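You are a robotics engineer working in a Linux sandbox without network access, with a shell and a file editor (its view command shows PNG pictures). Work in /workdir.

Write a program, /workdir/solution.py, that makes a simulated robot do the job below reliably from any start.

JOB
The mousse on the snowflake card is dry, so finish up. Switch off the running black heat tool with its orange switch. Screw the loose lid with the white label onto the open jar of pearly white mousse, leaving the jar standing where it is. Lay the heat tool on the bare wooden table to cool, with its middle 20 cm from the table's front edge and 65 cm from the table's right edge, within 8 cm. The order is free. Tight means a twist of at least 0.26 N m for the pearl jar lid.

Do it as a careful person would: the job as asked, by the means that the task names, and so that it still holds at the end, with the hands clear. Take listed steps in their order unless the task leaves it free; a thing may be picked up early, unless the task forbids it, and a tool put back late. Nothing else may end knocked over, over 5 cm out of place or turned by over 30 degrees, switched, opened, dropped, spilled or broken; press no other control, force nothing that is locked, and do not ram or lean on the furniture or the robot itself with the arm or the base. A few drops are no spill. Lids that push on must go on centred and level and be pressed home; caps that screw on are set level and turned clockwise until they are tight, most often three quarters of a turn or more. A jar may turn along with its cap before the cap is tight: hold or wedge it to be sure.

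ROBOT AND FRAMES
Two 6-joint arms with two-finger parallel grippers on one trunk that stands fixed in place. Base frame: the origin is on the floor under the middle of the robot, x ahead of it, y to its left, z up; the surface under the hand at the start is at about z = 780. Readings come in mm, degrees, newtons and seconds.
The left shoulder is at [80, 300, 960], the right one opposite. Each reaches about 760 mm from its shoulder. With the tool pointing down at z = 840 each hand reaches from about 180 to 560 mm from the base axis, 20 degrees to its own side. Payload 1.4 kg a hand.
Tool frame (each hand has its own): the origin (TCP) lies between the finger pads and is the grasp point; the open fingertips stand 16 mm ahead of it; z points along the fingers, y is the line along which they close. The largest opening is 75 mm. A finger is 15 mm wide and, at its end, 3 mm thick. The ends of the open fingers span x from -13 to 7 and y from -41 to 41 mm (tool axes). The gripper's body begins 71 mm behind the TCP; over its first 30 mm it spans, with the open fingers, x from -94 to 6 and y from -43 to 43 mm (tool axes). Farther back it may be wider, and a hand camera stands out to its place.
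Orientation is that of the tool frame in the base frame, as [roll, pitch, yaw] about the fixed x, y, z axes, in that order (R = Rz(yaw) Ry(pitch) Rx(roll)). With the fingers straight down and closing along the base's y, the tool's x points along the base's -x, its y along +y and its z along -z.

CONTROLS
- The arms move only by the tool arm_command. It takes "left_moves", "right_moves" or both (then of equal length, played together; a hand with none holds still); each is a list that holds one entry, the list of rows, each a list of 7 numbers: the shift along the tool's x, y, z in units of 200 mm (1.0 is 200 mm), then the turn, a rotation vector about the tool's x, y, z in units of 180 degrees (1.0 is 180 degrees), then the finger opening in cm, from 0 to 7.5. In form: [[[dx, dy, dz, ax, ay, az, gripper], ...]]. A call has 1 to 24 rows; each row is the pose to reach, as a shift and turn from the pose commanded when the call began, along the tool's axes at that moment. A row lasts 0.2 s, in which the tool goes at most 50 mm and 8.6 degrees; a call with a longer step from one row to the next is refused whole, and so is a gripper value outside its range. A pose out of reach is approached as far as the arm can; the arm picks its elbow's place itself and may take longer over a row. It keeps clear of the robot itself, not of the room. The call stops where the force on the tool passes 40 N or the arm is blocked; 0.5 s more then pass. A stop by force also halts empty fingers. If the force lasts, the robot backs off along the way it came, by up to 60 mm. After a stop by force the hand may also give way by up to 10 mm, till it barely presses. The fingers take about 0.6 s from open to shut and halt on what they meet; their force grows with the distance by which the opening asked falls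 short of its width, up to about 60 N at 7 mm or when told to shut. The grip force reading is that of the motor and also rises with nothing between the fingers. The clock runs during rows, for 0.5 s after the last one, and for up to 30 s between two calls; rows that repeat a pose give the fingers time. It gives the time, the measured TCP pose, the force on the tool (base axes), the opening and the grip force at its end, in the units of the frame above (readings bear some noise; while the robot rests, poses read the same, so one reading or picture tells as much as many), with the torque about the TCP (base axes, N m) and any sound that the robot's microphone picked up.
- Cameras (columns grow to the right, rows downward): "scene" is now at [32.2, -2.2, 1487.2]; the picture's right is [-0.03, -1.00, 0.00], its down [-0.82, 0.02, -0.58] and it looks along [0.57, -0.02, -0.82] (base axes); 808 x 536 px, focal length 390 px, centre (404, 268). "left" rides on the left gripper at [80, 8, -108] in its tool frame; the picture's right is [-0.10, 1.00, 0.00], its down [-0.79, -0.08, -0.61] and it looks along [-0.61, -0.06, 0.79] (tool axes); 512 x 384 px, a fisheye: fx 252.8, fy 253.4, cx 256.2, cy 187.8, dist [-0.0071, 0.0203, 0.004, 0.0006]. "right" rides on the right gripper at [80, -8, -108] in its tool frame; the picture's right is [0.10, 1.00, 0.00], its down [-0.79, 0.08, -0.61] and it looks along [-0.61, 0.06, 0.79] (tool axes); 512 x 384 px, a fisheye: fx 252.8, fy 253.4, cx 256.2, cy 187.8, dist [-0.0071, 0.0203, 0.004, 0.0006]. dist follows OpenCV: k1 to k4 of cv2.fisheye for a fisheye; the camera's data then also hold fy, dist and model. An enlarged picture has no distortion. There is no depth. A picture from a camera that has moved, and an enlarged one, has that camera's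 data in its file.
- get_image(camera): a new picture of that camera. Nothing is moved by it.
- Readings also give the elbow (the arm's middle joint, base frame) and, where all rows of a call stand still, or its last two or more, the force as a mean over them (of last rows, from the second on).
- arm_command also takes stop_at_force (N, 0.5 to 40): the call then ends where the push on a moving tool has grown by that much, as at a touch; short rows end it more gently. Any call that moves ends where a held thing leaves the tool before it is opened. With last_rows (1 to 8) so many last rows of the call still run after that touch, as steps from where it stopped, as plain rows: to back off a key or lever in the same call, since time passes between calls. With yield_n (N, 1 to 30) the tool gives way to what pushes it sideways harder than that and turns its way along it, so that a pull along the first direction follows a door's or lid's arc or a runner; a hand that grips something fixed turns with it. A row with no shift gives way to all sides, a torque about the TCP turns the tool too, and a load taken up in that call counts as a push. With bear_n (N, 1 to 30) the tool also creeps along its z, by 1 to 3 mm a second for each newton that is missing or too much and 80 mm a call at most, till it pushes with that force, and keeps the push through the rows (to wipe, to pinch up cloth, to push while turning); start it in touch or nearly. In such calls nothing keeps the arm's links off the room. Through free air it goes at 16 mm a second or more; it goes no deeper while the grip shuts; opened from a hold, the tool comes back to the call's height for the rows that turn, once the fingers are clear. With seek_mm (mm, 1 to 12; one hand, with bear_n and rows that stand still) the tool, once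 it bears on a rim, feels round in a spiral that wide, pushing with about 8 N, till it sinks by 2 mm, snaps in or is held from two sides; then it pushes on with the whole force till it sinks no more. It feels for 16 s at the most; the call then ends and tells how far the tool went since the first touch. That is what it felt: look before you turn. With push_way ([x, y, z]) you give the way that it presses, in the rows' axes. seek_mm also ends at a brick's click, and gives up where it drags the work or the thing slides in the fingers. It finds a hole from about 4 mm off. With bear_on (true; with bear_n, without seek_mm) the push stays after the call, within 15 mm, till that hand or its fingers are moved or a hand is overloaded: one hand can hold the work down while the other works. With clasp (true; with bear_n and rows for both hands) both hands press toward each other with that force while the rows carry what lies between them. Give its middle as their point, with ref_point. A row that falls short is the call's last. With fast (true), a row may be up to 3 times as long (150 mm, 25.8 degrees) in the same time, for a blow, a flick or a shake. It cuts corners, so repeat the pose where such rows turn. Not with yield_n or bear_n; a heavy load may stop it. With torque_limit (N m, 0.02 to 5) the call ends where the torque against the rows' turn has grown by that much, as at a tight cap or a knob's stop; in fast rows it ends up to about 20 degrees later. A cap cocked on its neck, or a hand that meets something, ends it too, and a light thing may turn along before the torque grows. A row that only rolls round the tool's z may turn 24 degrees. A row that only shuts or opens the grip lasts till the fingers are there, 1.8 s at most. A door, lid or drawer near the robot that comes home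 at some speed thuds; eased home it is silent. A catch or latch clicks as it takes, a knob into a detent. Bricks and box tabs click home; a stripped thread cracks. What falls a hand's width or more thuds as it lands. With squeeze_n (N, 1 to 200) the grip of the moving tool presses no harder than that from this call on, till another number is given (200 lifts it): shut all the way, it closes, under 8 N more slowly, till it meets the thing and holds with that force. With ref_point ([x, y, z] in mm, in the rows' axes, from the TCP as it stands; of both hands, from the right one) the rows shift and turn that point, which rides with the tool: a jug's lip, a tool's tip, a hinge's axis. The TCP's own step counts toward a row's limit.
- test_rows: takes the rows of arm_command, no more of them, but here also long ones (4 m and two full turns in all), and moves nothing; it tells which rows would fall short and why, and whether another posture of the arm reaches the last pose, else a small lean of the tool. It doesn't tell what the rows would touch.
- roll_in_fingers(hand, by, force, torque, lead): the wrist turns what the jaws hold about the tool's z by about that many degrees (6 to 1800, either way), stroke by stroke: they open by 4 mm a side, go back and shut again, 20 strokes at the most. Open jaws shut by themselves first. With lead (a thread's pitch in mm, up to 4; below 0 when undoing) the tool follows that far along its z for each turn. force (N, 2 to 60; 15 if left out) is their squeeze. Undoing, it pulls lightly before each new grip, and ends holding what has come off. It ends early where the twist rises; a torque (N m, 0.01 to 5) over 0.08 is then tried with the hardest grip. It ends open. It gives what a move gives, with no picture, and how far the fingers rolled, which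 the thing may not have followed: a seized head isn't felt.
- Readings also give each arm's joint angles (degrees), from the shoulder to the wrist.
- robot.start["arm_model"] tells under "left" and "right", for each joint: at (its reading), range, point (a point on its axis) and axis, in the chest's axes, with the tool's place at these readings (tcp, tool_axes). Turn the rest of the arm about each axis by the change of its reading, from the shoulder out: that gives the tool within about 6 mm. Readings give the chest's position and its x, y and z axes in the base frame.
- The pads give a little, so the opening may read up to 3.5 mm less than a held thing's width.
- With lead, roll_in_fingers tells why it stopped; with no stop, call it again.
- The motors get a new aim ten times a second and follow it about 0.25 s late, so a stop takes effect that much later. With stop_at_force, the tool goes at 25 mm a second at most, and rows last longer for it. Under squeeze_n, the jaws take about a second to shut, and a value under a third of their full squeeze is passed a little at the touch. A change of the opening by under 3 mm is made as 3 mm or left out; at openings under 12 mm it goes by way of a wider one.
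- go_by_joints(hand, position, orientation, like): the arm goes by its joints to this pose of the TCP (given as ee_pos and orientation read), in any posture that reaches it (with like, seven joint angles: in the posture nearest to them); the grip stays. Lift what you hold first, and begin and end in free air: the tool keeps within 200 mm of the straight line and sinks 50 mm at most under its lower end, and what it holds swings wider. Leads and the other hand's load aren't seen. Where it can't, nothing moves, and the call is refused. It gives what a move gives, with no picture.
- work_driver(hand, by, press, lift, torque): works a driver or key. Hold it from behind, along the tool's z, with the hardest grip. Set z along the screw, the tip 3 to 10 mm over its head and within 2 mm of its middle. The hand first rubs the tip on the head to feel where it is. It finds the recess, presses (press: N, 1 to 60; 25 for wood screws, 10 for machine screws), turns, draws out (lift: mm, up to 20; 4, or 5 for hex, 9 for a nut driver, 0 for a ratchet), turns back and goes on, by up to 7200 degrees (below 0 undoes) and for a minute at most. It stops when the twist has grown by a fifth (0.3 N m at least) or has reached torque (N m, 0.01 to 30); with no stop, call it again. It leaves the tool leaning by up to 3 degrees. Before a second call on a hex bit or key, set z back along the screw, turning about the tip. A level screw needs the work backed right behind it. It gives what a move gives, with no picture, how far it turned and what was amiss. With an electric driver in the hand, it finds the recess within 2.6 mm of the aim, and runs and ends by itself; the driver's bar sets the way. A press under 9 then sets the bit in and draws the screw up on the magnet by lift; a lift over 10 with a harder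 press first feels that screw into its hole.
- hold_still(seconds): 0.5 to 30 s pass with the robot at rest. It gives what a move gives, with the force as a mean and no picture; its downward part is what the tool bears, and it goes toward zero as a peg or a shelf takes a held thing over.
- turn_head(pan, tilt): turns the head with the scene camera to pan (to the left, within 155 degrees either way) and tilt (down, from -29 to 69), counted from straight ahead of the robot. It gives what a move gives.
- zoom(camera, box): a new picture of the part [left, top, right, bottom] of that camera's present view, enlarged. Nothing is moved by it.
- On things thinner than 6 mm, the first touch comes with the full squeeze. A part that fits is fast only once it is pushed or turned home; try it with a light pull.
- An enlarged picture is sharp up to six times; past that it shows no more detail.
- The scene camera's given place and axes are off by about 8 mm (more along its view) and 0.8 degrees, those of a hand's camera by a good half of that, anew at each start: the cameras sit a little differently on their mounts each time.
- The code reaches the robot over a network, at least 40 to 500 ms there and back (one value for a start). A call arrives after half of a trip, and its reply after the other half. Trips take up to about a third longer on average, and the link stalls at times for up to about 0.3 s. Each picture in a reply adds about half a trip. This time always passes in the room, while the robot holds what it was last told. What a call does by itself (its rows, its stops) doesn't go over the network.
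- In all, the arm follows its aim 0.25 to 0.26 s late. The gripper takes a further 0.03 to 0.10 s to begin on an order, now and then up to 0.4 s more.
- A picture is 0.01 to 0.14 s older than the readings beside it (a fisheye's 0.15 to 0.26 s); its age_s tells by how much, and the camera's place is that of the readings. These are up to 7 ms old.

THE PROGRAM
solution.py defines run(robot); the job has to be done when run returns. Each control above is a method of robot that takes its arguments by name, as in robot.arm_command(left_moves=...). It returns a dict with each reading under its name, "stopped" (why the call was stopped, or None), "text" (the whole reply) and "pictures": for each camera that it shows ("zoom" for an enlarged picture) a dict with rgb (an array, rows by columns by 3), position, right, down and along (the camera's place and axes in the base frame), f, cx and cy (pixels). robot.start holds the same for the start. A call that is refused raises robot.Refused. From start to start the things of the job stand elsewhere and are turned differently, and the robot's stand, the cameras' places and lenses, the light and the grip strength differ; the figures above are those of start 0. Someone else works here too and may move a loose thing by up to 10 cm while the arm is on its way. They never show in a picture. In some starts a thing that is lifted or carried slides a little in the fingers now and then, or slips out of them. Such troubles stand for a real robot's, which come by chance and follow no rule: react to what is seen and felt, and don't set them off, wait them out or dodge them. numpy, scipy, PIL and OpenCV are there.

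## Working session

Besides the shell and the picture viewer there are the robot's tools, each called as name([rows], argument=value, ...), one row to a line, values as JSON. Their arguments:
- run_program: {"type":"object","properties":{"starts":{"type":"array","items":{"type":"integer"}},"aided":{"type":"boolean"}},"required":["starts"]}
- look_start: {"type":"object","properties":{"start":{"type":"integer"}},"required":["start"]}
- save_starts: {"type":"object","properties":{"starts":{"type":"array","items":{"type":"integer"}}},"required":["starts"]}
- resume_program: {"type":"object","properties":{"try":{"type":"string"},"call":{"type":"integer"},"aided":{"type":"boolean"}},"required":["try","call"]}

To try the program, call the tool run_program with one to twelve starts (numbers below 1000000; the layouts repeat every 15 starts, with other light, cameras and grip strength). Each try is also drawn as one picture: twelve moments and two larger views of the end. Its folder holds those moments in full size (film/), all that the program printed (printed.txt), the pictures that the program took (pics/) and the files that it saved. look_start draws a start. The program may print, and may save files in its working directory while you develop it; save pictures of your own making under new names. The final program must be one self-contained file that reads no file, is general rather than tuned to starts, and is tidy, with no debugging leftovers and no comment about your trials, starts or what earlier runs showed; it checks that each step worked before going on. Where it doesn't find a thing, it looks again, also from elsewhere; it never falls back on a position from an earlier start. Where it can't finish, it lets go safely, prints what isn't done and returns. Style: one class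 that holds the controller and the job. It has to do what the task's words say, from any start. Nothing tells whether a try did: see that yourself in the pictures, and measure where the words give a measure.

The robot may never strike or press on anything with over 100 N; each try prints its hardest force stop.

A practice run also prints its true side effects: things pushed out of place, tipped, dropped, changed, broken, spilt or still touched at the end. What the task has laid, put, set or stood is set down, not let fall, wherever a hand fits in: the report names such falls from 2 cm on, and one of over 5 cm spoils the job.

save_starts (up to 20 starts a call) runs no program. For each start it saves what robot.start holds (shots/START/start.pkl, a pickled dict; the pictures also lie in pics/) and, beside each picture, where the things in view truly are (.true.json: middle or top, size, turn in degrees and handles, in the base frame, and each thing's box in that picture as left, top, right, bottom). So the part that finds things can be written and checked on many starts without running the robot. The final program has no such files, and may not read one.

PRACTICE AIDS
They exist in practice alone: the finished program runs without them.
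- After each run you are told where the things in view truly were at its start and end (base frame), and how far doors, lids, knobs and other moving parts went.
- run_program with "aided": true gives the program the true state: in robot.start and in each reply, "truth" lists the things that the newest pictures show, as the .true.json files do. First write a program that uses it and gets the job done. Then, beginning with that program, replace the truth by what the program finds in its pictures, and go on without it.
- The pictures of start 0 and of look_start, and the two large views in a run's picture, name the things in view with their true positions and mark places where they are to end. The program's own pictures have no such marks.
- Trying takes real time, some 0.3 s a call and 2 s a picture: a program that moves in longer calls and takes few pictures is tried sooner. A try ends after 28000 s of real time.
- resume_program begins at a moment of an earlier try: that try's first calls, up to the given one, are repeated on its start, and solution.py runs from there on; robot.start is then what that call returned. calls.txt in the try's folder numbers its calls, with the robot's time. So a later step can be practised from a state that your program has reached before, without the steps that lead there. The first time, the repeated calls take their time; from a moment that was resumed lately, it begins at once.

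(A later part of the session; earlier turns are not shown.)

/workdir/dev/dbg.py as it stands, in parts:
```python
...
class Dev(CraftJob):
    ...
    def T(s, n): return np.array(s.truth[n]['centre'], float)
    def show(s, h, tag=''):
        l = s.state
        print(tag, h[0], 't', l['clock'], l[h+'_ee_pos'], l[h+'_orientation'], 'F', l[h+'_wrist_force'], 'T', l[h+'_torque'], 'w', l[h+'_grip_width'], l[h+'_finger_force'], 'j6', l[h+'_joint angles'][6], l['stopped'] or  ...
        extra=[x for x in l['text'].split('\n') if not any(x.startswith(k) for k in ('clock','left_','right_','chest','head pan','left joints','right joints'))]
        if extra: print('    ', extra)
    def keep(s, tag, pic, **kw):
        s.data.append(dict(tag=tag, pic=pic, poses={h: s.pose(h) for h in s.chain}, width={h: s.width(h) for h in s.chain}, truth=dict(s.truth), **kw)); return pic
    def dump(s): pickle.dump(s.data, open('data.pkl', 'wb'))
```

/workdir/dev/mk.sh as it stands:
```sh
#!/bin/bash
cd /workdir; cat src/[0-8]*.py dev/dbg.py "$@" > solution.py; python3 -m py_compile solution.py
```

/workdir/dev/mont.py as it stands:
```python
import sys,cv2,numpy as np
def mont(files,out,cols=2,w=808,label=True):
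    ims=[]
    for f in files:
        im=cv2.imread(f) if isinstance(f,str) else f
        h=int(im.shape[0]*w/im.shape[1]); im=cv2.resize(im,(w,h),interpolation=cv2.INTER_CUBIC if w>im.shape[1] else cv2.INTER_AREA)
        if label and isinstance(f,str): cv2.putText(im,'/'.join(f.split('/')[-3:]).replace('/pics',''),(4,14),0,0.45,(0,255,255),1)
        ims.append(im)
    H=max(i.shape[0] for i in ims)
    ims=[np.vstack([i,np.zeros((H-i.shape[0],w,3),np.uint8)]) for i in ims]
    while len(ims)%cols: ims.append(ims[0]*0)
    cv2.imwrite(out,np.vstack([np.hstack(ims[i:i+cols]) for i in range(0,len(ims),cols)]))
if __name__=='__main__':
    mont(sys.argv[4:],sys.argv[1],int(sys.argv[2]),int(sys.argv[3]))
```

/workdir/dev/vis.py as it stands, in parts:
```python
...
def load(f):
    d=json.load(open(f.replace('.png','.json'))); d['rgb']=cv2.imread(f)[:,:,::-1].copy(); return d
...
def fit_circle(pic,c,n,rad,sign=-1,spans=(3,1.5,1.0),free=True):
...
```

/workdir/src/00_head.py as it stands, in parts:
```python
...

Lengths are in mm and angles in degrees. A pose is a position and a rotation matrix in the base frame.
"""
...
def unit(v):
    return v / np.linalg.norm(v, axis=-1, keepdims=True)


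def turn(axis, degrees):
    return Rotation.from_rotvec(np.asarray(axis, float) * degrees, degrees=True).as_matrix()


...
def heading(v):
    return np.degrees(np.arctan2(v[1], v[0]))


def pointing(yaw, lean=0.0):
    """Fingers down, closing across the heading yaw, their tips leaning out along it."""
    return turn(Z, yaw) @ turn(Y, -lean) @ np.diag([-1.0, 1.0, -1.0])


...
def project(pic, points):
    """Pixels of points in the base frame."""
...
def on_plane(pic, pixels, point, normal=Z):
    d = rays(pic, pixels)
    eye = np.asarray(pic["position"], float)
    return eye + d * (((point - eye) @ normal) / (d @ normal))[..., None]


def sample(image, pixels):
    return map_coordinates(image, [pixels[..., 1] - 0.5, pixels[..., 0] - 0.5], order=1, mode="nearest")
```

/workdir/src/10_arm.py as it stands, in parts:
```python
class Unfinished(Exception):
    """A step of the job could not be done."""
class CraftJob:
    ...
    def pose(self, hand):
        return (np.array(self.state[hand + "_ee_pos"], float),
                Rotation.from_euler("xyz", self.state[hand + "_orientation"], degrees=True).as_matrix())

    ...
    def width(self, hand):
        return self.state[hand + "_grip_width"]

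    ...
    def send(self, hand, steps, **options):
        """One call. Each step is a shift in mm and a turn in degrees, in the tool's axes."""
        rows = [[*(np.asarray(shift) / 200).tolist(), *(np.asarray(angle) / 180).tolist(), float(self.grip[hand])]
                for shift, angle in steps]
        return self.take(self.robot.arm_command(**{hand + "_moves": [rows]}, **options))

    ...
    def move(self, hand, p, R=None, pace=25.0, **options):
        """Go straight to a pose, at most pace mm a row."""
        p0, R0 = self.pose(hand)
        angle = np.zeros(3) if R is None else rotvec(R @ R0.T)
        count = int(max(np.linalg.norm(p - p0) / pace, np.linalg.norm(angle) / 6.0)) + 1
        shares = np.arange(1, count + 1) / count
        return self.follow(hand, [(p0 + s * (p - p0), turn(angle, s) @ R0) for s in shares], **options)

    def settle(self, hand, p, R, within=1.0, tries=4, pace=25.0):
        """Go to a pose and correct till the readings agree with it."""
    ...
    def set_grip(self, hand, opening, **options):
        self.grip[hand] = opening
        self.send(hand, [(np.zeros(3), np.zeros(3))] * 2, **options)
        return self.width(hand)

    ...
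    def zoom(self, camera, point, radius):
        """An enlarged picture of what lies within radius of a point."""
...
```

View /tmp/m.png

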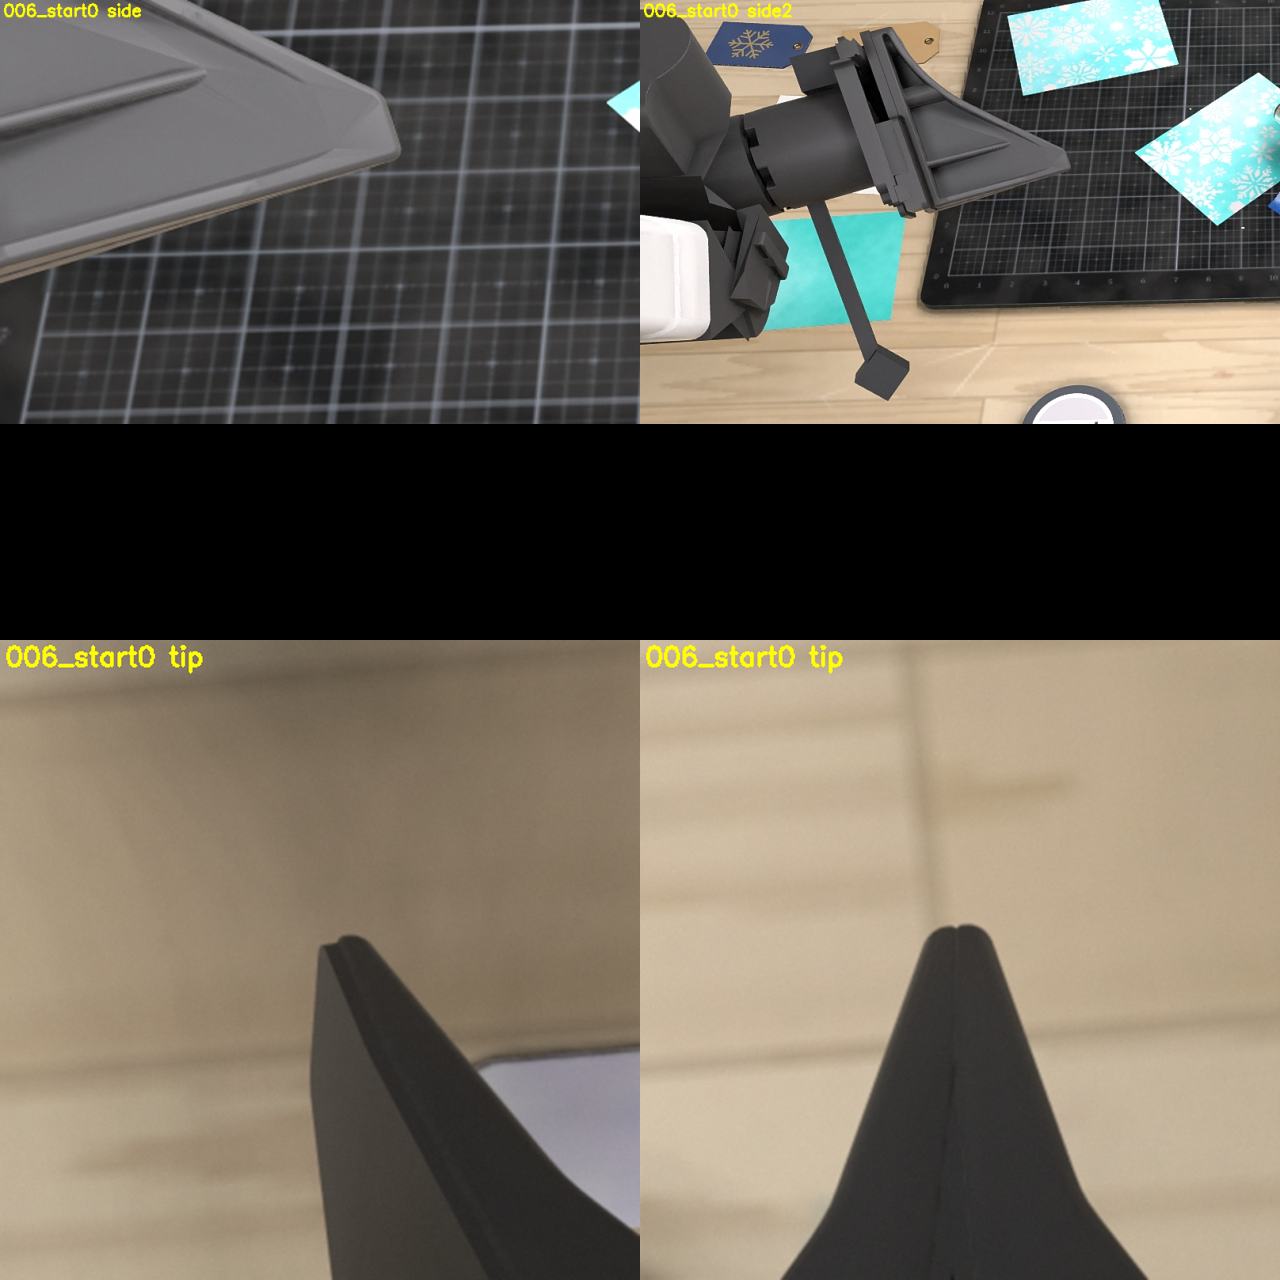

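```bash
cd /workdir; cat > src/01_const.py <<'E'
TIP = np.array([6.5, 0.0, 16.0])
PAD = np.array([0.0, 0.0, 11.0])
LID_RADIUS, LID_HEIGHT, LABEL_RADIUS = 36.5, 13.5, 29.2
LID_LEAN = 12.0

E
cat > src/02_vision.py <<'E'

def flat_view(pic, origin, u, v, us, vs):
    """The picture resampled on a plane: rows run along u, columns along v."""
    pixels = project(pic, origin + us[:, None, None] * u + vs[None, :, None] * v).astype(np.float32) - 0.5
    return cv2.remap(pic["rgb"], pixels[..., 0], pixels[..., 1], cv2.INTER_LINEAR).astype(np.float32)


def edge_place(profile, places):
    """Where a profile falls most steeply, to a fraction of a step."""
    slope = -gaussian_filter1d(profile, 1.5, order=1, mode="nearest")
    weight = np.clip(slope - 0.5 * slope.max(), 0, None)
    return weight @ places / (weight.sum() + 1e-9)


def find_fingertip(pic, p, R, side, opening):
    """The inner front corner of a fingertip as it appears in the tool's frame, or None."""
    step = 0.125
    xs, ys = np.arange(-20, 30, step), np.arange(-18, 22, step)
    flat = flat_view(pic, p + R @ [TIP[0], side * opening / 2, TIP[2]], R[:, 0], side * R[:, 1], xs, ys)[..., 0]
    x, y = np.meshgrid(np.arange(-8, 4, step), np.arange(-4, 11, step), indexing="ij")
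    finger = (x < 0) & (y > 0) & (y < 3.5 - 0.7 * x)
    fit = cv2.matchTemplate(flat, (~finger).astype(np.float32), cv2.TM_CCOEFF_NORMED)
    i, k = np.array(np.unravel_index(fit.argmax(), fit.shape)) + [64, 32]
    if fit.max() < 0.85:
        return None
    across = edge_place(flat[i - 56:i - 16, k - 16:k + 16].mean(0), ys[k - 16:k + 16])
    ahead = edge_place(-flat[i - 16:i + 16, k + 14:k + 22].mean(1), xs[i - 16:i + 16])
    return TIP + [ahead, side * (across + opening / 2), 0.0]


def circle_axes(normal):
    a = unit(np.cross(Y, normal))
    return a, np.cross(normal, a)


def fit_label(pic, centre, normal):
    """Refine place and normal of the lid's round label from its outline. None where it doesn't fit."""
    grey = gaussian_filter(pic["rgb"].astype(np.float32).mean(2), 0.8)
    angles = np.linspace(0, 2 * np.pi, 240, endpoint=False)[:, None]
    for span in (3.0, 1.5, 1.0):
        a, b = circle_axes(normal)
        spokes, radii = np.cos(angles) * a + np.sin(angles) * b, LABEL_RADIUS + np.linspace(-span, span, 61)
        values = sample(grey, project(pic, centre + spokes[:, None] * radii[:, None]))
        slope = -gaussian_filter1d(values, 2, axis=1, order=1, mode="nearest")
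        peak, at = slope.max(1), slope.argmax(1)
        weight = np.clip(slope - 0.5 * peak[:, None], 0, None) * (np.abs(np.arange(61) - at[:, None]) < 15)
        clear = (peak > 0.4 * np.percentile(peak, 80)) & (at > 2) & (at < 58)
        if clear.mean() < 0.5:
            return None
        pixels = project(pic, centre + spokes * (weight @ radii / (weight.sum(1) + 1e-9))[:, None])[clear]

        def tilted(x):
            return unit(normal + (x[3] * a + x[4] * b) / 30)

        def misfit(x):
            return np.linalg.norm(on_plane(pic, pixels, x[:3], tilted(x)) - x[:3], axis=1) - LABEL_RADIUS

        fit = least_squares(misfit, np.r_[centre, 0, 0], loss="cauchy", f_scale=0.1)
        centre, normal = fit.x[:3], tilted(fit.x)
    return (centre, normal) if np.sum(np.abs(fit.fun) < 0.25) > 0.55 * len(angles) else None


def find_label(pic, near):
    """Place and normal of the lid's label, which is expected near a point; or None."""
    eye, step = np.asarray(pic["position"], float), 0.5
    grid = np.arange(-90, 90, step)
    flat = flat_view(pic, near, X, Y, grid, grid).min(2)
    flat = np.log(gaussian_filter(flat, 1.0) + 15)
    found = []
    for radius in LABEL_RADIUS * 1.04 ** np.arange(-5, 6):
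        span = np.arange(-46, 46, step)
        r = np.hypot(*np.meshgrid(span, span)) / radius
        inner, outer = (r > 0.88) & (r < 0.99), (r > 1.03) & (r < 1.17)
        fit = cv2.filter2D(flat, -1, (inner / inner.sum() - outer / outer.sum()).astype(np.float32))
        i, k = np.unravel_index(fit.argmax(), fit.shape)
        found.append((fit[i, k], eye + (near + [grid[i], grid[k], 0] - eye) * LABEL_RADIUS / radius))
    contrast, centre = max(found, key=lambda entry: entry[0])
    return fit_label(pic, centre, Z) if contrast > 0.25 else None

E
cat > src/20_cal.py <<'E'

    def hand_zoom(self, hand, point, radius):
        """An enlarged picture of a hand's camera, with the camera's place corrected."""
        pic = self.zoom(hand, point, radius)
        view = self.view(hand)
        return {**pic, "position": view["position"]}

    def calibrate(self, hand):
        """Correct the place of a hand's camera by where it sees the fingertips."""
        side = 1 if hand == "left" else -1
        for spot in ([270, 270, 880], [240, 220, 870], [280, 330, 880], [330, 260, 890]):
            self.move(hand, np.array(spot) * [1.0, side, 1.0], pointing(0))
            p, R = self.pose(hand)
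            pic = self.hand_zoom(hand, p + R @ TIP, 62)
            tips = [find_fingertip(pic, p, R, finger, self.width(hand)) for finger in (1, -1)]
            if tips[0] is None or tips[1] is None:
                continue
            place, axes = self.mounts[hand]
            scale = self.width(hand) / (tips[0][1] - tips[1][1])
            corrected = TIP - scale * (np.mean(tips, 0) - place)
            if np.linalg.norm(corrected - place) < 20 and abs(tips[0][0] - tips[1][0]) < 2.5:
                self.mounts[hand] = corrected, axes
                return
        raise Unfinished(f"the {hand} camera doesn't show its fingertips")
E
cat > dev/e5.py <<'E'
def level(n):
    return Rotation.align_vectors([n],[Z])[0].as_matrix()
def run(robot):
    j = Dev(robot); h='left'
    lid, jar = (j.T(n) for n in ('pearl jar lid','pearl mousse jar'))
    np.set_printoptions(precision=2)
    m0=j.mounts[h][0]; j.calibrate(h); print('mount', m0, j.mounts[h][0]-m0)
    for g in (6,4,2,7.5):
        j.set_grip(h,g); p,R=j.pose(h); pic=j.hand_zoom(h,p+R@TIP,62)
        print(g,j.width(h),[find_fingertip(pic,p,R,s,j.width(h)) for s in (1,-1)])
    np.set_printoptions(precision=1)
    yaw=heading(lid-[60,300,0]); top=np.r_[lid[:2],793.5]; n=Z
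    def goto(back,up,**k):
        R=level(n)@pointing(yaw,LID_LEAN); out=level(n)@turn(Z,yaw)@X
        j.settle(h, top+n*up+out*back-R@PAD, R, **k)
    def look(tag):
        nonlocal top,n
        pic=j.keep(tag,j.hand_zoom(h,top,58)); f=find_label(pic,top)
        if f is None: print(tag,'none'); return
        top,n=f; p,R=j.pose(h); fr=level(n)@turn(Z,yaw)
        print(tag,top,np.degrees(n[:2]),'pad rel',(p+R@PAD-top)@fr, 'truth', j.T('pearl jar lid'))
    goto(22,45,within=3); look('a')
    goto(22,15,within=1.5); look('b')
    goto(22,-4.5,within=1.5); look('c'); j.show(h)
    goto(8,-4.5,within=1.5,pace=4); look('d'); j.show(h)
    goto(0,-4.5,within=1.5,pace=4); look('e'); j.show(h)
    j.set_grip(h,0,squeeze_n=40); j.show(h); look('f')
    p,R=j.pose(h); j.move(h,p+[0,0,45],R,pace=10); top=top+j.pose(h)[0]-p; look('g'); j.show(h)
    j.dump()
E
dev/mk.sh dev/e5.py
```

```text
(no output)
```

run_program(starts=[0], aided=true)

```text
start 0: the program ran to its end; ended at 25 s after 27 calls; force stops 0; side effects: pearl jar/cap is still touched; picture: runs/007_start0/film.png
truly, at the start (base frame, mm): heat tool switch middle [567.0, -103.0, 841.0], turned to 14.0 degrees (shut 0.0, open 14.0); pearl mousse jar middle [322.0, 6.0, 795.0], turned 79.0 degrees; heat tool middle [591.0, -78.0, 813.0], turned 45.0 degrees; craft table middle [652.0, 0.0, 390.0], turned -90.0 degrees; pearl jar lid middle [390.0, 160.0, 787.0], turned -90.0 degrees; craft spatula middle [350.0, 404.0, 786.0], turned -90.0 degrees; plain teal card middle [545.0, 385.0, 780.0], its own corners [[486.0, 451.0, 780.0], [496.0, 311.0, 780.0], [604.0, 319.0, 780.0], [594.0, 459.0, 780.0]], 100% lying open; heat tool cord middle [605.0, -409.0, 788.0]; right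 tape strip middle [633.0, -132.0, 789.0], turned -90.0 degrees; wire stand middle [632.0, -102.0, 813.0], turned to 0.0 degrees (shut 0.0, open 65.0); white card middle [680.0, 390.0, 780.0], its own corners [[632.0, 464.0, 780.0], [620.0, 325.0, 780.0], [728.0, 316.0, 780.0], [740.0, 455.0, 780.0]], 100% lying open; snowflake stencil middle [627.0, -57.0, 787.0], turned -84.0 degrees; left tape strip middle [593.0, 4.0, 789.0], turned -90.0 degrees; heat tool plug middle [630.0, -575.0, 828.0], turned -90.0 degrees; teal snowflake card middle [662.0, 46.0, 787.0], its own corners [[575.0, 62.0, 787.0], [668.0, -43.0, 788.0], [748.0, 29.0, 787.0], [656.0, 134.0, 787.0]], 100% lying open; far tape strip middle [713.0, -35.0, 789.0], turned -90.0 degrees
truly, at the end (base frame, mm): heat tool switch middle [567.0, -103.0, 841.0], turned to 14.0 degrees (shut 0.0, open 14.0); pearl mousse jar middle [322.0, 6.0, 795.0], turned 79.0 degrees; heat tool middle [591.0, -78.0, 813.0], turned 45.0 degrees; craft table middle [652.0, 0.0, 390.0], turned -90.0 degrees; pearl jar lid middle [391.0, 161.0, 831.0], turned -90.0 degrees; heat tool cord middle [605.0, -409.0, 788.0]; left tape strip middle [593.0, 4.0, 789.0], turned -90.0 degrees; plain teal card middle [545.0, 385.0, 780.0], its own corners [[486.0, 451.0, 780.0], [496.0, 311.0, 780.0], [604.0, 319.0, 780.0], [594.0, 459.0, 780.0]], 100% lying open; craft spatula middle [350.0, 404.0, 786.0], turned -90.0 degrees; right tape strip middle [633.0, -132.0, 789.0], turned -90.0 degrees; teal snowflake card middle [662.0, 46.0, 787.0], its own corners [[575.0, 62.0, 787.0], [668.0, -43.0, 788.0], [748.0, 29.0, 787.0], [656.0, 134.0, 787.0]], 100% lying open; wire stand middle [632.0, -102.0, 813.0], turned to 0.0 degrees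 (shut 0.0, open 65.0); snowflake stencil middle [627.0, -57.0, 787.0], turned -84.0 degrees; glass craft mat middle [683.0, -9.0, 783.0], turned -90.0 degrees; heat tool plug middle [630.0, -575.0, 828.0], turned -90.0 degrees; white card middle [680.0, 390.0, 780.0], its own corners [[632.0, 464.0, 780.0], [620.0, 325.0, 780.0], [728.0, 316.0, 780.0], [740.0, 455.0, 780.0]], 100% lying open
truly, parts that move: heat tool switch turns from 0 (shut) to 14 (open) degrees: 14 at the start, 14 to 14 on the way, 14 at the end; wire stand turns from 0 (shut) to 65 (open) degrees: 0 at the start, 0 to 0 on the way, 0 at the end
mount [  81.08    8.98 -107.91] [-3.05 -0.25  3.44]
6 59.9 [array([ 6.57, 30.2 , 16.  ]), array([  6.53, -29.9 ,  16.  ])]
4 40.0 [array([ 6.68, 20.05, 16.  ]), array([  6.64, -20.08,  16.  ])]
2 20.0 [None, array([  6.52, -10.  ,  16.  ])]
7.5 75.1 [array([ 6.52, 37.45, 16.  ]), array([  6.42, -37.64,  16.  ])]
a [390.9 155.6 792.2] [-0.2  1.3] pad rel [19.8  1.6 46.1] truth [390. 160. 787.]
b [390.8 156.9 792.2] [-0.2  1.3] pad rel [23.6 -0.8 15.4] truth [390. 160. 787.]
c [391.1 157.6 792.4] [-0.3  1.4] pad rel [21.7 -0.5 -6.2] truth [390. 160. 787.]
 l t 13.8 [408.8, 149.6, 797.3] [-179.0, 12.4, 157.0] F [2.3, -1.7, 3.4] T [0.05, 0.0, -0.07] w 74.9 0.0 j6 -0.1 
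d [391.3 157.6 792.9] [-0.4  1.3] pad rel [ 6.4  0.5 -5.7] truth [390. 160. 787.]
 l t 19.2 [395.3, 156.6, 798.0] [-178.7, 12.5, 157.3] F [0.2, -1.1, -0.9] T [0.01, 0.0, -0.01] w 75.1 0.0 j6 -0.1 
e [391.  156.3 793. ] [-0.4  1.3] pad rel [-1.6  0.9 -5.2] truth [390. 160. 787.]
 l t 20.9 [387.8, 158.8, 798.5] [-178.8, 12.5, 157.5] F [3.4, -0.9, -1.1] T [-0.01, 0.09, -0.05] w 75.1 0.0 j6 0.3 
 l t 22.9 [387.1, 159.1, 798.9] [-178.9, 12.6, 157.5] F [0.4, -0.2, 0.0] T [0.01, -0.01, -0.06] w 71.8 35.6 j6 0.3 
f [391.2 157.1 792.8] [-0.4  1.3] pad rel [-2.2  0.1 -4.6] truth [390. 161. 787.]
g [392.2 157.7 836.9] [-0.5  1.3] pad rel [-2.2  0.2 -4.5] truth [391. 161. 831.]
 l t 25.1 [388.1, 159.7, 843.1] [-178.9, 12.8, 157.6] F [0.6, -0.2, -2.6] T [-0.02, -0.04, 0.0] w 71.8 35.7 j6 0.2
```

```bash
cd /workdir; cat > dev/lib.py <<'E'
import glob,pickle,sys
exec(''.join(open(f).read() for f in sorted(glob.glob('/workdir/src/[0-8]*.py'))))
np.set_printoptions(precision=2,suppress=True,linewidth=200)
sys.path.insert(0,'/workdir/dev')
from mont import mont
def data(run): return pickle.load(open(f'/workdir/runs/{run}/data.pkl','rb'))
def bgr(pic): return np.ascontiguousarray(pic['rgb'][:,:,::-1])
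E
cat > /tmp/a.py <<'E'
exec(open('/workdir/dev/lib.py').read())
ims=[]
for r in ('004_start5','004_start8','004_start2'):
    d={e['tag']:e for e in data(r)}
    e=d['s_lid']; L=np.array(e['truth']['pearl jar lid']['centre'])+[0,0,6.5]; c,n=find_label(e['pic'],L); print(r,c-L,np.degrees(n[:2]))
    J=np.array(e['truth']['pearl mousse jar']['centre'])+[0,0,15]
    if r=='004_start2': continue
    for t in ('s_jar','jar50'):
        im=bgr(d[t]['pic']).astype(float); 
        if t=='s_jar': im=im[:,136:-136]
        else: im=im[60:440,60:440]
        im=np.clip((im-np.percentile(im,3))/(np.percentile(im,99.5)-np.percentile(im,3))*255,0,255).astype(np.uint8); ims.append(im)
mont(ims,'/tmp/m.png',2,560)
E
python3 /tmp/a.py
```

```text
004_start5 [ 0.06 -9.06  4.07] [-0.47  0.17]
004_start8 [21.09 -0.09 -3.68] [-0.79 -0.1 ]
004_start2 [-2.   15.41 -0.91] [ 0.44 -0.39]
```

View /tmp/m.png

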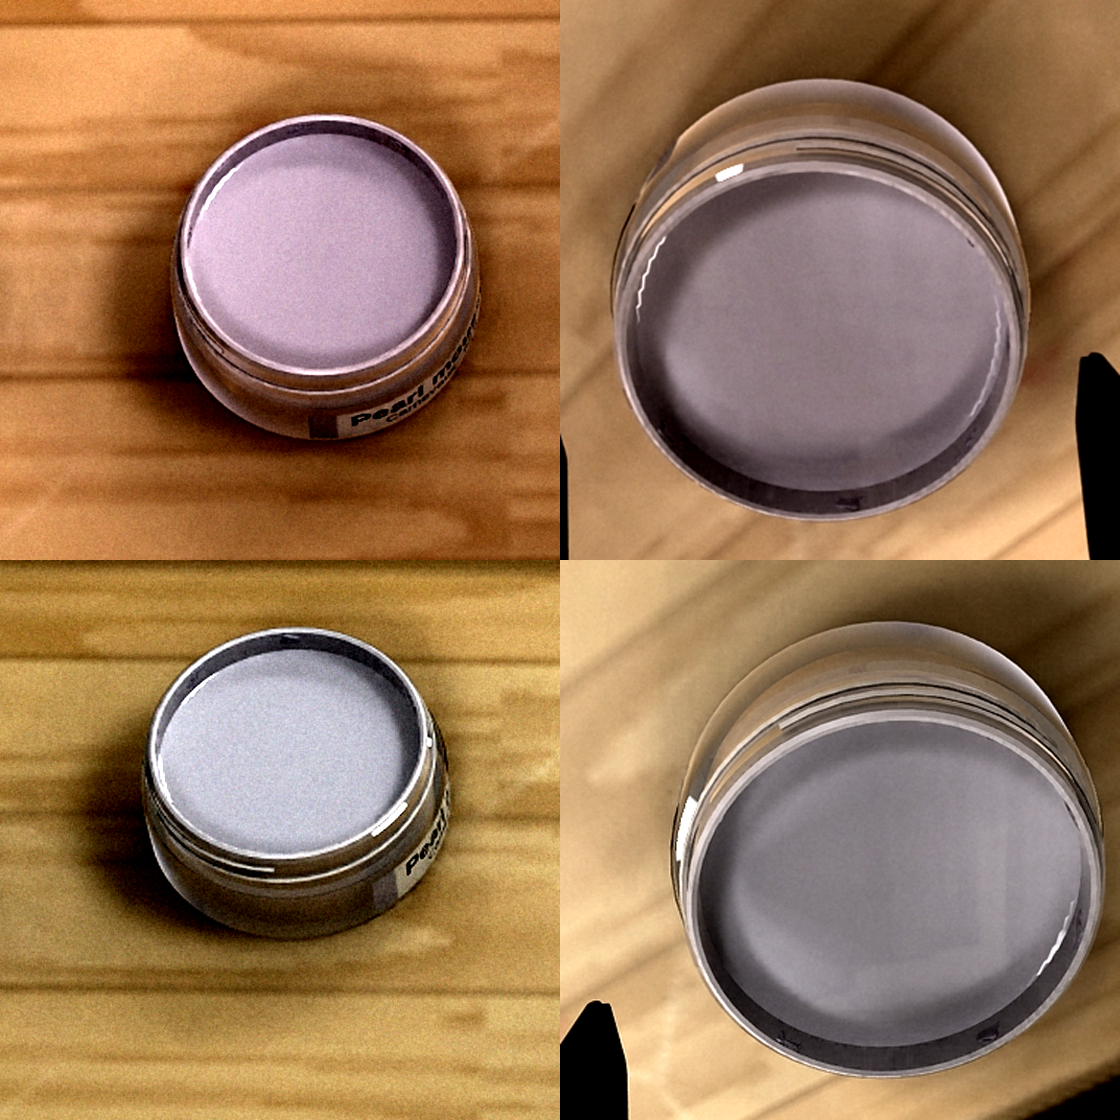

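```bash
cd /workdir; python3 - <<'E'
s=open('src/02_vision.py').read()
a=s.index("def fit_label")
s=s[:a]+'''def fit_circle(pic, image, centre, normal, radius, spans, tilts, share):
    """Refine a circle of known size, across which the image gets darker outward.

    Gives its centre and normal, or None unless this share of the outline fits.
    """
    image = gaussian_filter(image, 0.8)
    angles = np.linspace(0, 2 * np.pi, 240, endpoint=False)[:, None]
    for span in spans:
        a, b = circle_axes(normal)
        spokes, radii = np.cos(angles) * a + np.sin(angles) * b, radius + np.linspace(-span, span, 61)
        values = sample(image, project(pic, centre + spokes[:, None] * radii[:, None]))
        slope = -gaussian_filter1d(values, 2, axis=1, order=1, mode="nearest")
        peak, at = slope.max(1), slope.argmax(1)
        weight = np.clip(slope - 0.5 * peak[:, None], 0, None) * (np.abs(np.arange(61) - at[:, None]) < 15)
        clear = (peak > 0.25 * np.percentile(peak, 80)) & (at > 2) & (at < 58)
        if clear.mean() < share:
            return None
        pixels = project(pic, centre + spokes * (weight @ radii / (weight.sum(1) + 1e-9))[:, None])[clear]

        def tilted(x):
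            return unit(normal + (x[3] * a + x[4] * b) / 30) if tilts else normal

        def misfit(x):
            return np.linalg.norm(on_plane(pic, pixels, x[:3], tilted(x)) - x[:3], axis=1) - radius

        fit = least_squares(misfit, np.r_[centre, [0.0, 0.0] * tilts], loss="cauchy", f_scale=0.1)
        centre, normal = fit.x[:3], tilted(fit.x)
    return (centre, normal) if np.sum(np.abs(fit.fun) < 0.25) > share * len(angles) else None


def best_ring(pic, image, near, normal, radius, zones, step, sizes):
    """Search a flat view for the ring pattern zones: (from, to, weight), in mm from the radius.

    Gives the contrast and the centre; the pattern's size tells its distance.
    """
    eye, (a, b) = np.asarray(pic["position"], float), circle_axes(normal)
    span = np.arange(-int(48 / step), int(48 / step) + 1) * step
    distance, found = np.hypot(*np.meshgrid(span, span)), []
    for size in sizes:
        r = distance / size - radius
        pattern = sum(weight * ((r > low) & (r < high)) / np.sum((r > low) & (r < high)) for low, high, weight in zones)
        fit = cv2.filter2D(image, -1, pattern.astype(np.float32), borderType=cv2.BORDER_REPLICATE)
        i, k = (np.array(np.unravel_index(fit.argmax(), fit.shape)) - len(fit) // 2) * step
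        found.append((fit.max(), eye + (near + i * a + k * b - eye) / size))
    return max(found, key=lambda entry: entry[0])


def level_view(pic, near, normal, reach, step):
    grid = np.arange(-int(reach / step), int(reach / step) + 1) * step
    return np.log(flat_view(pic, near, *circle_axes(normal), grid, grid) + 10)


def find_label(pic, near, normal=Z):
    """Centre and normal of the lid's label, which is expected near a point; or None."""
    flat = level_view(pic, near, normal, 80, 0.5).min(2)
    contrast, centre = best_ring(pic, flat, near, normal, LABEL_RADIUS, [(-3.5, -0.3, 1), (0.9, 5, -1)], 0.5,
                                 1.04 ** np.arange(-5, 6))
    if contrast < 0.25:
        return None
    return fit_circle(pic, pic["rgb"].astype(np.float32).mean(2), centre, normal, LABEL_RADIUS, (3, 1.5, 1), True, 0.55)


def find_rim(pic, near, normal=Z, share=0.55):
    """Centre of the jar's mouth, which is expected near a point; or None."""
    flat = level_view(pic, near, normal, 80, 1.0)
    contrast, centre = best_ring(pic, flat[..., 2] - flat[..., :2].mean(2), near, normal, RIM_RADIUS,
                                 [(-31, 0, 1), (2, 9, -1)], 1.0, 1.04 ** np.arange(-5, 6))
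    if contrast < 0.08:
        return None
    flat = level_view(pic, centre, normal, 48, 0.25)[..., 2]
    _, centre = best_ring(pic, flat, centre, normal, RIM_RADIUS, [(-1.2, -0.2, -0.7), (0.2, 1.3, 1), (2, 3, -0.3)], 0.25,
                          1.012 ** np.arange(-8, 7))
    fit = fit_circle(pic, -pic["rgb"][..., 2].astype(np.float32), centre, normal, RIM_RADIUS, (1.2, 0.8), False, share)
    return None if fit is None else fit[0]

'''
open('src/02_vision.py','w').write(s)
E
echo 'RIM_RADIUS, JAR_HEIGHT = 31.0, 30.0
' >> src/01_const.py
cat > /tmp/a.py <<'E'
exec(open('/workdir/dev/lib.py').read())
import time
for r in ('004_start5','004_start8','004_start2'):
    d={e['tag']:e for e in data(r)}
    e=d['s_lid']; L=np.array(e['truth']['pearl jar lid']['centre'])+[0,0,6.5]; c,n=find_label(e['pic'],L); print(r,c-L,np.degrees(n[:2]))
    J=np.array(e['truth']['pearl mousse jar']['centre'])+[0,0,15]
    t=time.time(); cj=find_rim(d['s_jar']['pic'],J,n); print(time.time()-t)
    eye=np.array(e['pic']['position']); print(' jar',cj-J,'height over label',(cj-c)@n,'radius for 16.5', RIM_RADIUS*((c-eye)@n+16.5)/((cj-eye)@n))
    c,n=find_label(d['lid50']['pic'],L); print(' hand',c-L,np.degrees(n[:2]))
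    for t in ('jar70','jar50'):
        cj=find_rim(d[t]['pic'],J,n); print('  ',t,None if cj is None else cj-J)
E
python3 /tmp/a.py
```

```text
004_start5 [ 0.06 -9.06  4.07] [-0.47  0.17]
0.3326094150543213
 jar [-18.98 -11.69  41.24] height over label 53.39133259374118 radius for 16.5 32.7922391653516
 hand [-3.28  0.27  1.04] [-0.21 -1.8 ]
   jar70 [-1.74 -1.42 -1.49]
   jar50 [-2.04 -2.68 -0.42]
004_start8 [21.09 -0.09 -3.68] [-0.79 -0.1 ]
0.34256434440612793
 jar [ 28.61   0.25 -16.28] height over label 3.4951124365954813 radius for 16.5 30.423927202743084
 hand [-2.32  6.56  4.99] [2.3  0.75]
   jar70 [2.26 8.67 2.75]
   jar50 [2.14 7.13 2.18]
004_start2 [-2.   15.41 -0.91] [ 0.44 -0.39]
0.29236555099487305Traceback (most recent call last):
  File "/tmp/a.py", line 8, in <module>
    eye=np.array(e['pic']['position']); print(' jar',cj-J,'height over label',(cj-c)@n,'radius for 16.5', RIM_RADIUS*((c-eye)@n+16.5)/((cj-eye)@n))
                                                     ~~^~
TypeError: unsupported operand type(s) for -: 'NoneType' and 'float'
```

```bash
cd /workdir; cat > /tmp/a.py <<'E'
exec(open('/workdir/dev/lib.py').read())
ims=[]
def polar(pic,c,n):
    a,b=circle_axes(n); th=np.linspace(0,2*np.pi,600); rr=np.arange(27,37,.1)
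    P=c+(np.cos(th)[None,:,None]*a+np.sin(th)[None,:,None]*b)*rr[:,None,None]
    uv=project(pic,P).astype(np.float32)-.5
    im=cv2.remap(bgr(pic),uv[...,0],uv[...,1],1).astype(float)
    im=np.clip((im-np.percentile(im,1))/(np.percentile(im,99)-np.percentile(im,1))*255,0,255).astype(np.uint8); im[40,::10]=(0,0,255); return im
for r in ('004_start5','004_start8','004_start2'):
    d={e['tag']:e for e in data(r)}
    e=d['s_lid']; L=np.array(e['truth']['pearl jar lid']['centre'])+[0,0,6.5]; c,n=find_label(e['pic'],L)
    J=np.array(e['truth']['pearl mousse jar']['centre'])+[0,0,15]
    pic=d['s_jar']['pic']; near=J+c-L
    flat = level_view(pic, near, n, 80, 1.0)
    con, centre = best_ring(pic, flat[..., 2] - flat[..., :2].mean(2), near, n, RIM_RADIUS,[(-31, 0, 1), (2, 9, -1)], 1.0, 1.04 ** np.arange(-5, 6)); print(con,centre-near)
    ims.append(polar(pic,near,n))
    c,n=find_label(d['lid50']['pic'],L)
    cj=find_rim(d['jar50']['pic'],J,n); ims.append(polar(d['jar50']['pic'],cj,n))
mont(ims,'/tmp/m.png',1,900)
E
python3 /tmp/a.py
```

```text
0.2096728 [-51.02  -5.52  97.67]
0.20912595 [-37.94  -9.08  51.3 ]
0.19003834 [-75.28   7.94 120.79]
```

View /tmp/m.png

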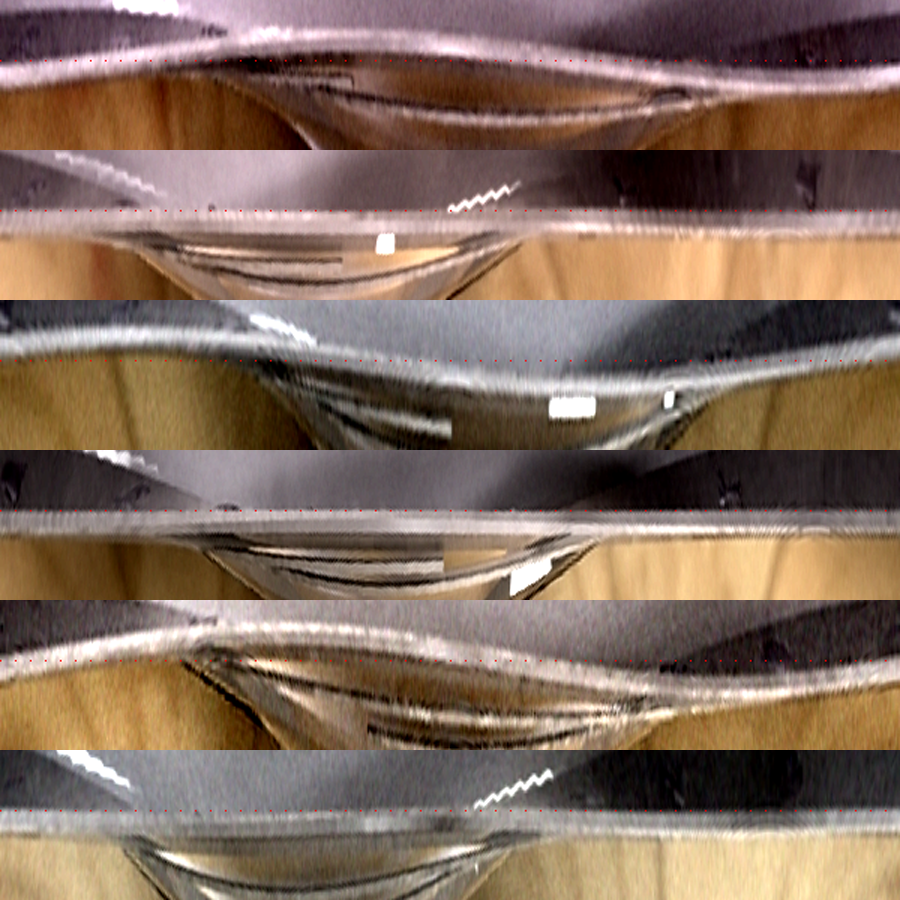

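```bash
cd /workdir; python3 - <<'E'
s=open('src/02_vision.py').read()
a=s.index("def fit_circle")
s=s[:a]+'''def level_view(pic, near, normal, reach, step):
    """The logarithm of a square flat view round a point, so that contrasts don't depend on the light."""
    grid = np.arange(-int(reach / step), int(reach / step) + 1) * step
    return np.log(flat_view(pic, near, *circle_axes(normal), grid, grid) + 10)


def best_ring(pic, image, near, normal, step, zones, depths=(0.0,), shown=None):
    """Search a level view for a ring pattern; zones holds inner radius, outer radius and weight.

    The pattern is tried as it would look at these depths behind the view's plane, and only where shown
    is true of its points. Gives the best contrast and the centre that goes with it.
    """
    eye, (a, b) = np.asarray(pic["position"], float), circle_axes(normal)
    half = int(1.2 * zones[-1][1] / step)
    i, k = np.mgrid[-half:half + 1, -half:half + 1] * step
    used = True if shown is None else shown(near + i[..., None] * a + k[..., None] * b)
    found = []
    for depth in depths:
        scale = 1 + depth / ((eye - near) @ normal)
        r = np.hypot(i, k) * scale
        rings = [(used & (r > inner) & (r < outer), weight) for inner, outer, weight in zones]
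        pattern = sum(ring * weight / max(ring.sum(), 1) for ring, weight in rings)
        fit = cv2.matchTemplate(image, pattern.astype(np.float32), cv2.TM_CCORR)
        along, across = (np.array(np.unravel_index(fit.argmax(), fit.shape)) - len(fit) // 2) * step
        found.append((fit.max(), eye + (near + along * a + across * b - eye) * scale))
    return max(found, key=lambda entry: entry[0])


def fit_label(pic, centre, normal):
    """Refine centre and normal of the lid's round label from its outline; None where it doesn't fit."""
    grey = gaussian_filter(pic["rgb"].astype(np.float32).mean(2), 0.8)
    angles = np.linspace(0, 2 * np.pi, 240, endpoint=False)[:, None]
    for span in (3.0, 2.0, 1.0):
        a, b = circle_axes(normal)
        spokes, radii = np.cos(angles) * a + np.sin(angles) * b, LABEL_RADIUS + np.linspace(-span, span, 61)
        values = sample(grey, project(pic, centre + spokes[:, None] * radii[:, None]))
        slope = -gaussian_filter1d(values, 2, axis=1, order=1, mode="nearest")
        peak, at = slope.max(1), slope.argmax(1)
        weight = np.clip(slope - 0.5 * peak[:, None], 0, None) * (np.abs(np.arange(61) - at[:, None]) < 15)
        clear = (peak > 0.35 * np.percentile(peak, 80)) & (at > 2) & (at < 58)
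        if clear.mean() < 0.4:
            return None
        pixels = project(pic, centre + spokes * (weight @ radii / (weight.sum(1) + 1e-9))[:, None])[clear]

        def tilted(x):
            return unit(normal + (x[3] * a + x[4] * b) / 30)

        def misfit(x):
            return np.linalg.norm(on_plane(pic, pixels, x[:3], tilted(x)) - x[:3], axis=1) - LABEL_RADIUS

        fit = least_squares(misfit, np.r_[centre, 0, 0], loss="cauchy", f_scale=0.1)
        centre, normal = fit.x[:3], tilted(fit.x)
    return (centre, normal) if np.sum(np.abs(fit.fun) < 0.25) > 0.55 * len(angles) else None


def find_label(pic, near, normal=Z):
    """Centre and normal of the lid's label, which is expected near a point; or None."""
    flat = level_view(pic, near, normal, 90, 0.5).min(2)
    contrast, centre = best_ring(pic, flat, near, normal, 0.5, LABEL_ZONES, np.arange(-20, 21, 4))
    return fit_label(pic, centre, normal) if contrast > 0.25 else None


def pearliness(flat):
    return flat[..., 2] - flat[..., :2].mean(2)


def find_rim(pic, near, normal=Z, shown=None):
    """Centre of the jar's mouth, which is expected near a point; or None.

    With shown, only that part of the rim is used and its height is taken as known.
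    """
    if shown is None:
        contrast, near = best_ring(pic, pearliness(level_view(pic, near, normal, 100, 1.0)), near, normal, 1.0,
                                   MOUSSE_ZONES)
        if contrast < 0.08:
            return None
    flat = level_view(pic, near, normal, 48, 0.25)[..., 2]
    flat = np.minimum(flat, np.percentile(flat, 99))
    depths = np.arange(-14, 14.5, 0.7) if shown is None else [0.0]
    contrast, centre = best_ring(pic, flat, near, normal, 0.25, RIM_ZONES, depths, shown)
    print("   rim contrast", round(float(contrast), 3))
    return centre if contrast > 0.06 else None

'''
open('src/02_vision.py','w').write(s)
E
cat > src/01_const.py <<'E'
TIP = np.array([6.5, 0.0, 16.0])
PAD = np.array([0.0, 0.0, 11.0])
LID_RADIUS, LID_HEIGHT, LABEL_RADIUS = 36.5, 13.5, 29.2
LID_LEAN = 12.0
JAR_HEIGHT = 30.0
LABEL_ZONES = [(25.7, 28.9, 1.0), (30.1, 34.2, -1.0)]
MOUSSE_ZONES = [(0.0, 30.0, 1.0), (33.0, 40.0, -1.0)]
RIM_ZONES = [(29.2, 30.4, -0.55), (30.4, 32.0, 1.0), (32.0, 33.0, -0.45)]

E
cat > /tmp/a.py <<'E'
exec(open('/workdir/dev/lib.py').read())
import time
for r in ('004_start5','004_start8','004_start2'):
    d={e['tag']:e for e in data(r)}
    e=d['s_lid']; L=np.array(e['truth']['pearl jar lid']['centre'])+[0,0,6.5]; c,n=find_label(e['pic'],L); print(r,c-L,np.degrees(n[:2]))
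    J=np.array(e['truth']['pearl mousse jar']['centre'])+[0,0,15]
    t=time.time(); cj=find_rim(d['s_jar']['pic'],J,n); print(time.time()-t)
    print(' jar',cj-J,'height over label',(cj-c)@n)
    c,n=find_label(d['lid50']['pic'],L); print(' hand',c-L,np.degrees(n[:2]))
    for t in ('jar70','jar50'):
        cj=find_rim(d[t]['pic'],J,n); print('  ',t,None if cj is None else cj-J)
E
python3 /tmp/a.py
cat > dev/e6.py <<'E'
def level(n):
    return Rotation.align_vectors([n],[Z])[0].as_matrix()
def run(robot):
    j = Dev(robot); h='left'
    lid, jar = (j.T(n) for n in ('pearl jar lid','pearl mousse jar'))
    j.calibrate(h)
    yaw=heading(lid-[60,300,0]); top=np.r_[lid[:2],793.5]; n=Z
    def goto(back,up,**k):
        R=level(n)@pointing(yaw,LID_LEAN); out=level(n)@turn(Z,yaw)@X
        j.settle(h, top+n*up+out*back-R@PAD, R, **k)
    def look(tag):
        nonlocal top,n
        pic=j.keep(tag,j.hand_zoom(h,top,58)); f=find_label(pic,top)
        if f is None: print(tag,'none'); return
        top,n=f; p,R=j.pose(h); fr=level(n)@turn(Z,yaw)
        print(tag,top,np.degrees(n[:2]),'pad rel',(p+R@PAD-top)@fr, 'truth', j.T('pearl jar lid'), j.truth['pearl jar lid']['yaw'], j.truth['pearl jar lid']['tilt'])
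    goto(22,30,within=3); look('a')
    goto(22,-4.5,within=1.5); look('c')
    goto(0,-4.5,within=1.5,pace=4); look('e')
    j.set_grip(h,0,squeeze_n=45)
    p,R=j.pose(h); j.move(h,p+[0,0,55],R,pace=10); top=top+j.pose(h)[0]-p; look('g')
    p,R=j.pose(h); held=(top-p)@R; up=n@R
    rim=jar+[0,0,15]; yaw=heading(jar-[60,300,0])+105
    def carry(back,gap,**k):
        R=level(n)@pointing(yaw,LID_LEAN); out=level(n)@turn(Z,yaw)@X
        j.settle(h, rim+n*(gap+LID_HEIGHT)+out*back-R@held, R, **k)
    carry(60,30,within=3)
    rim=find_rim(j.keep('j1',j.hand_zoom(h,rim,58)),rim,n); print('rim',rim)
    for gap in (25,12):
        carry(0,gap,within=1.5)
        p,R=j.pose(h); top=p+R@held; look('h')
        pic=j.keep('j2',j.hand_zoom(h,rim,58)); eye=pic['position']; bottom=top-n*LID_HEIGHT
        def shown(P):
            Q=eye+(P-eye)*(((bottom-eye)@n)/((P-eye)@n))[...,None]
            return np.linalg.norm(Q-bottom,axis=-1)>LID_RADIUS+3
        r2=find_rim(pic,rim,n,shown); print('rim2',r2, 'lid-rim',top-r2,'true',j.T('pearl jar lid')+[0,0,6.5]-j.T('pearl mousse jar')-[0,0,15])
        if gap==25: rim=r2
    carry(0,4,within=1); j.show(h); print('true',j.T('pearl jar lid')-j.T('pearl mousse jar'))
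    def tr(): 
        L,J=j.truth['pearl jar lid'],j.truth['pearl mousse jar']; print('     lid',L['centre'],L['yaw'],L['tilt'],'jar',J['centre'],J['yaw'],J['tilt'])
    p,R=j.pose(h)
    j.send(h,[(np.zeros(3),np.zeros(3))]*12,bear_n=6,push_way=(-n@R).tolist()); j.show(h,'bear'); tr()
    for k in range(7):
        p,R=j.pose(h)
        j.send(h,[(np.zeros(3),-n@R*7.5*i) for i in range(1,5)],bear_n=10,push_way=(-n@R).tolist(),ref_point=held.tolist(),torque_limit=.5); j.show(h,'turn'); tr()
    j.keep('end',j.zoom('scene',rim,80))
    j.dump()
E
dev/mk.sh dev/e6.py
```

```text
004_start5 [ 0.06 -9.06  4.07] [-0.47  0.17]
   rim contrast 0.276
0.29178643226623535
 jar [  3.   -10.     0.06] height over label 12.027150365248204
 hand [-3.28  0.27  1.04] [-0.21 -1.8 ]
   rim contrast 0.239
   jar70 [-2.68 -0.51  1.37]
   rim contrast 0.188
   jar50 [-3.01 -1.87  2.03]
004_start8 [21.09 -0.09 -3.68] [-0.79 -0.1 ]
   rim contrast 0.272
0.27231621742248535
 jar [23.19 -0.85 -8.08] height over label 11.765213760034797
 hand [-2.32  6.56  4.99] [2.3  0.75]
   rim contrast 0.27
   jar70 [0.93 9.15 5.45]
   rim contrast 0.256
   jar50 [0.82 7.63 4.77]
004_start2 [-2.   15.41 -0.91] [ 0.44 -0.39]
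   rim contrast 0.23
0.25839877128601074
 jar [ 1.61 13.32 -6.22] height over label 12.246516786966362
 hand [ -2.69 -13.46  -7.67] [-1.48  3.24]
   rim contrast 0.179
   jar70 [  1.34 -19.09  -1.69]
   rim contrast 0.182
   jar50 [  1.25 -21.88  -0.83]
```

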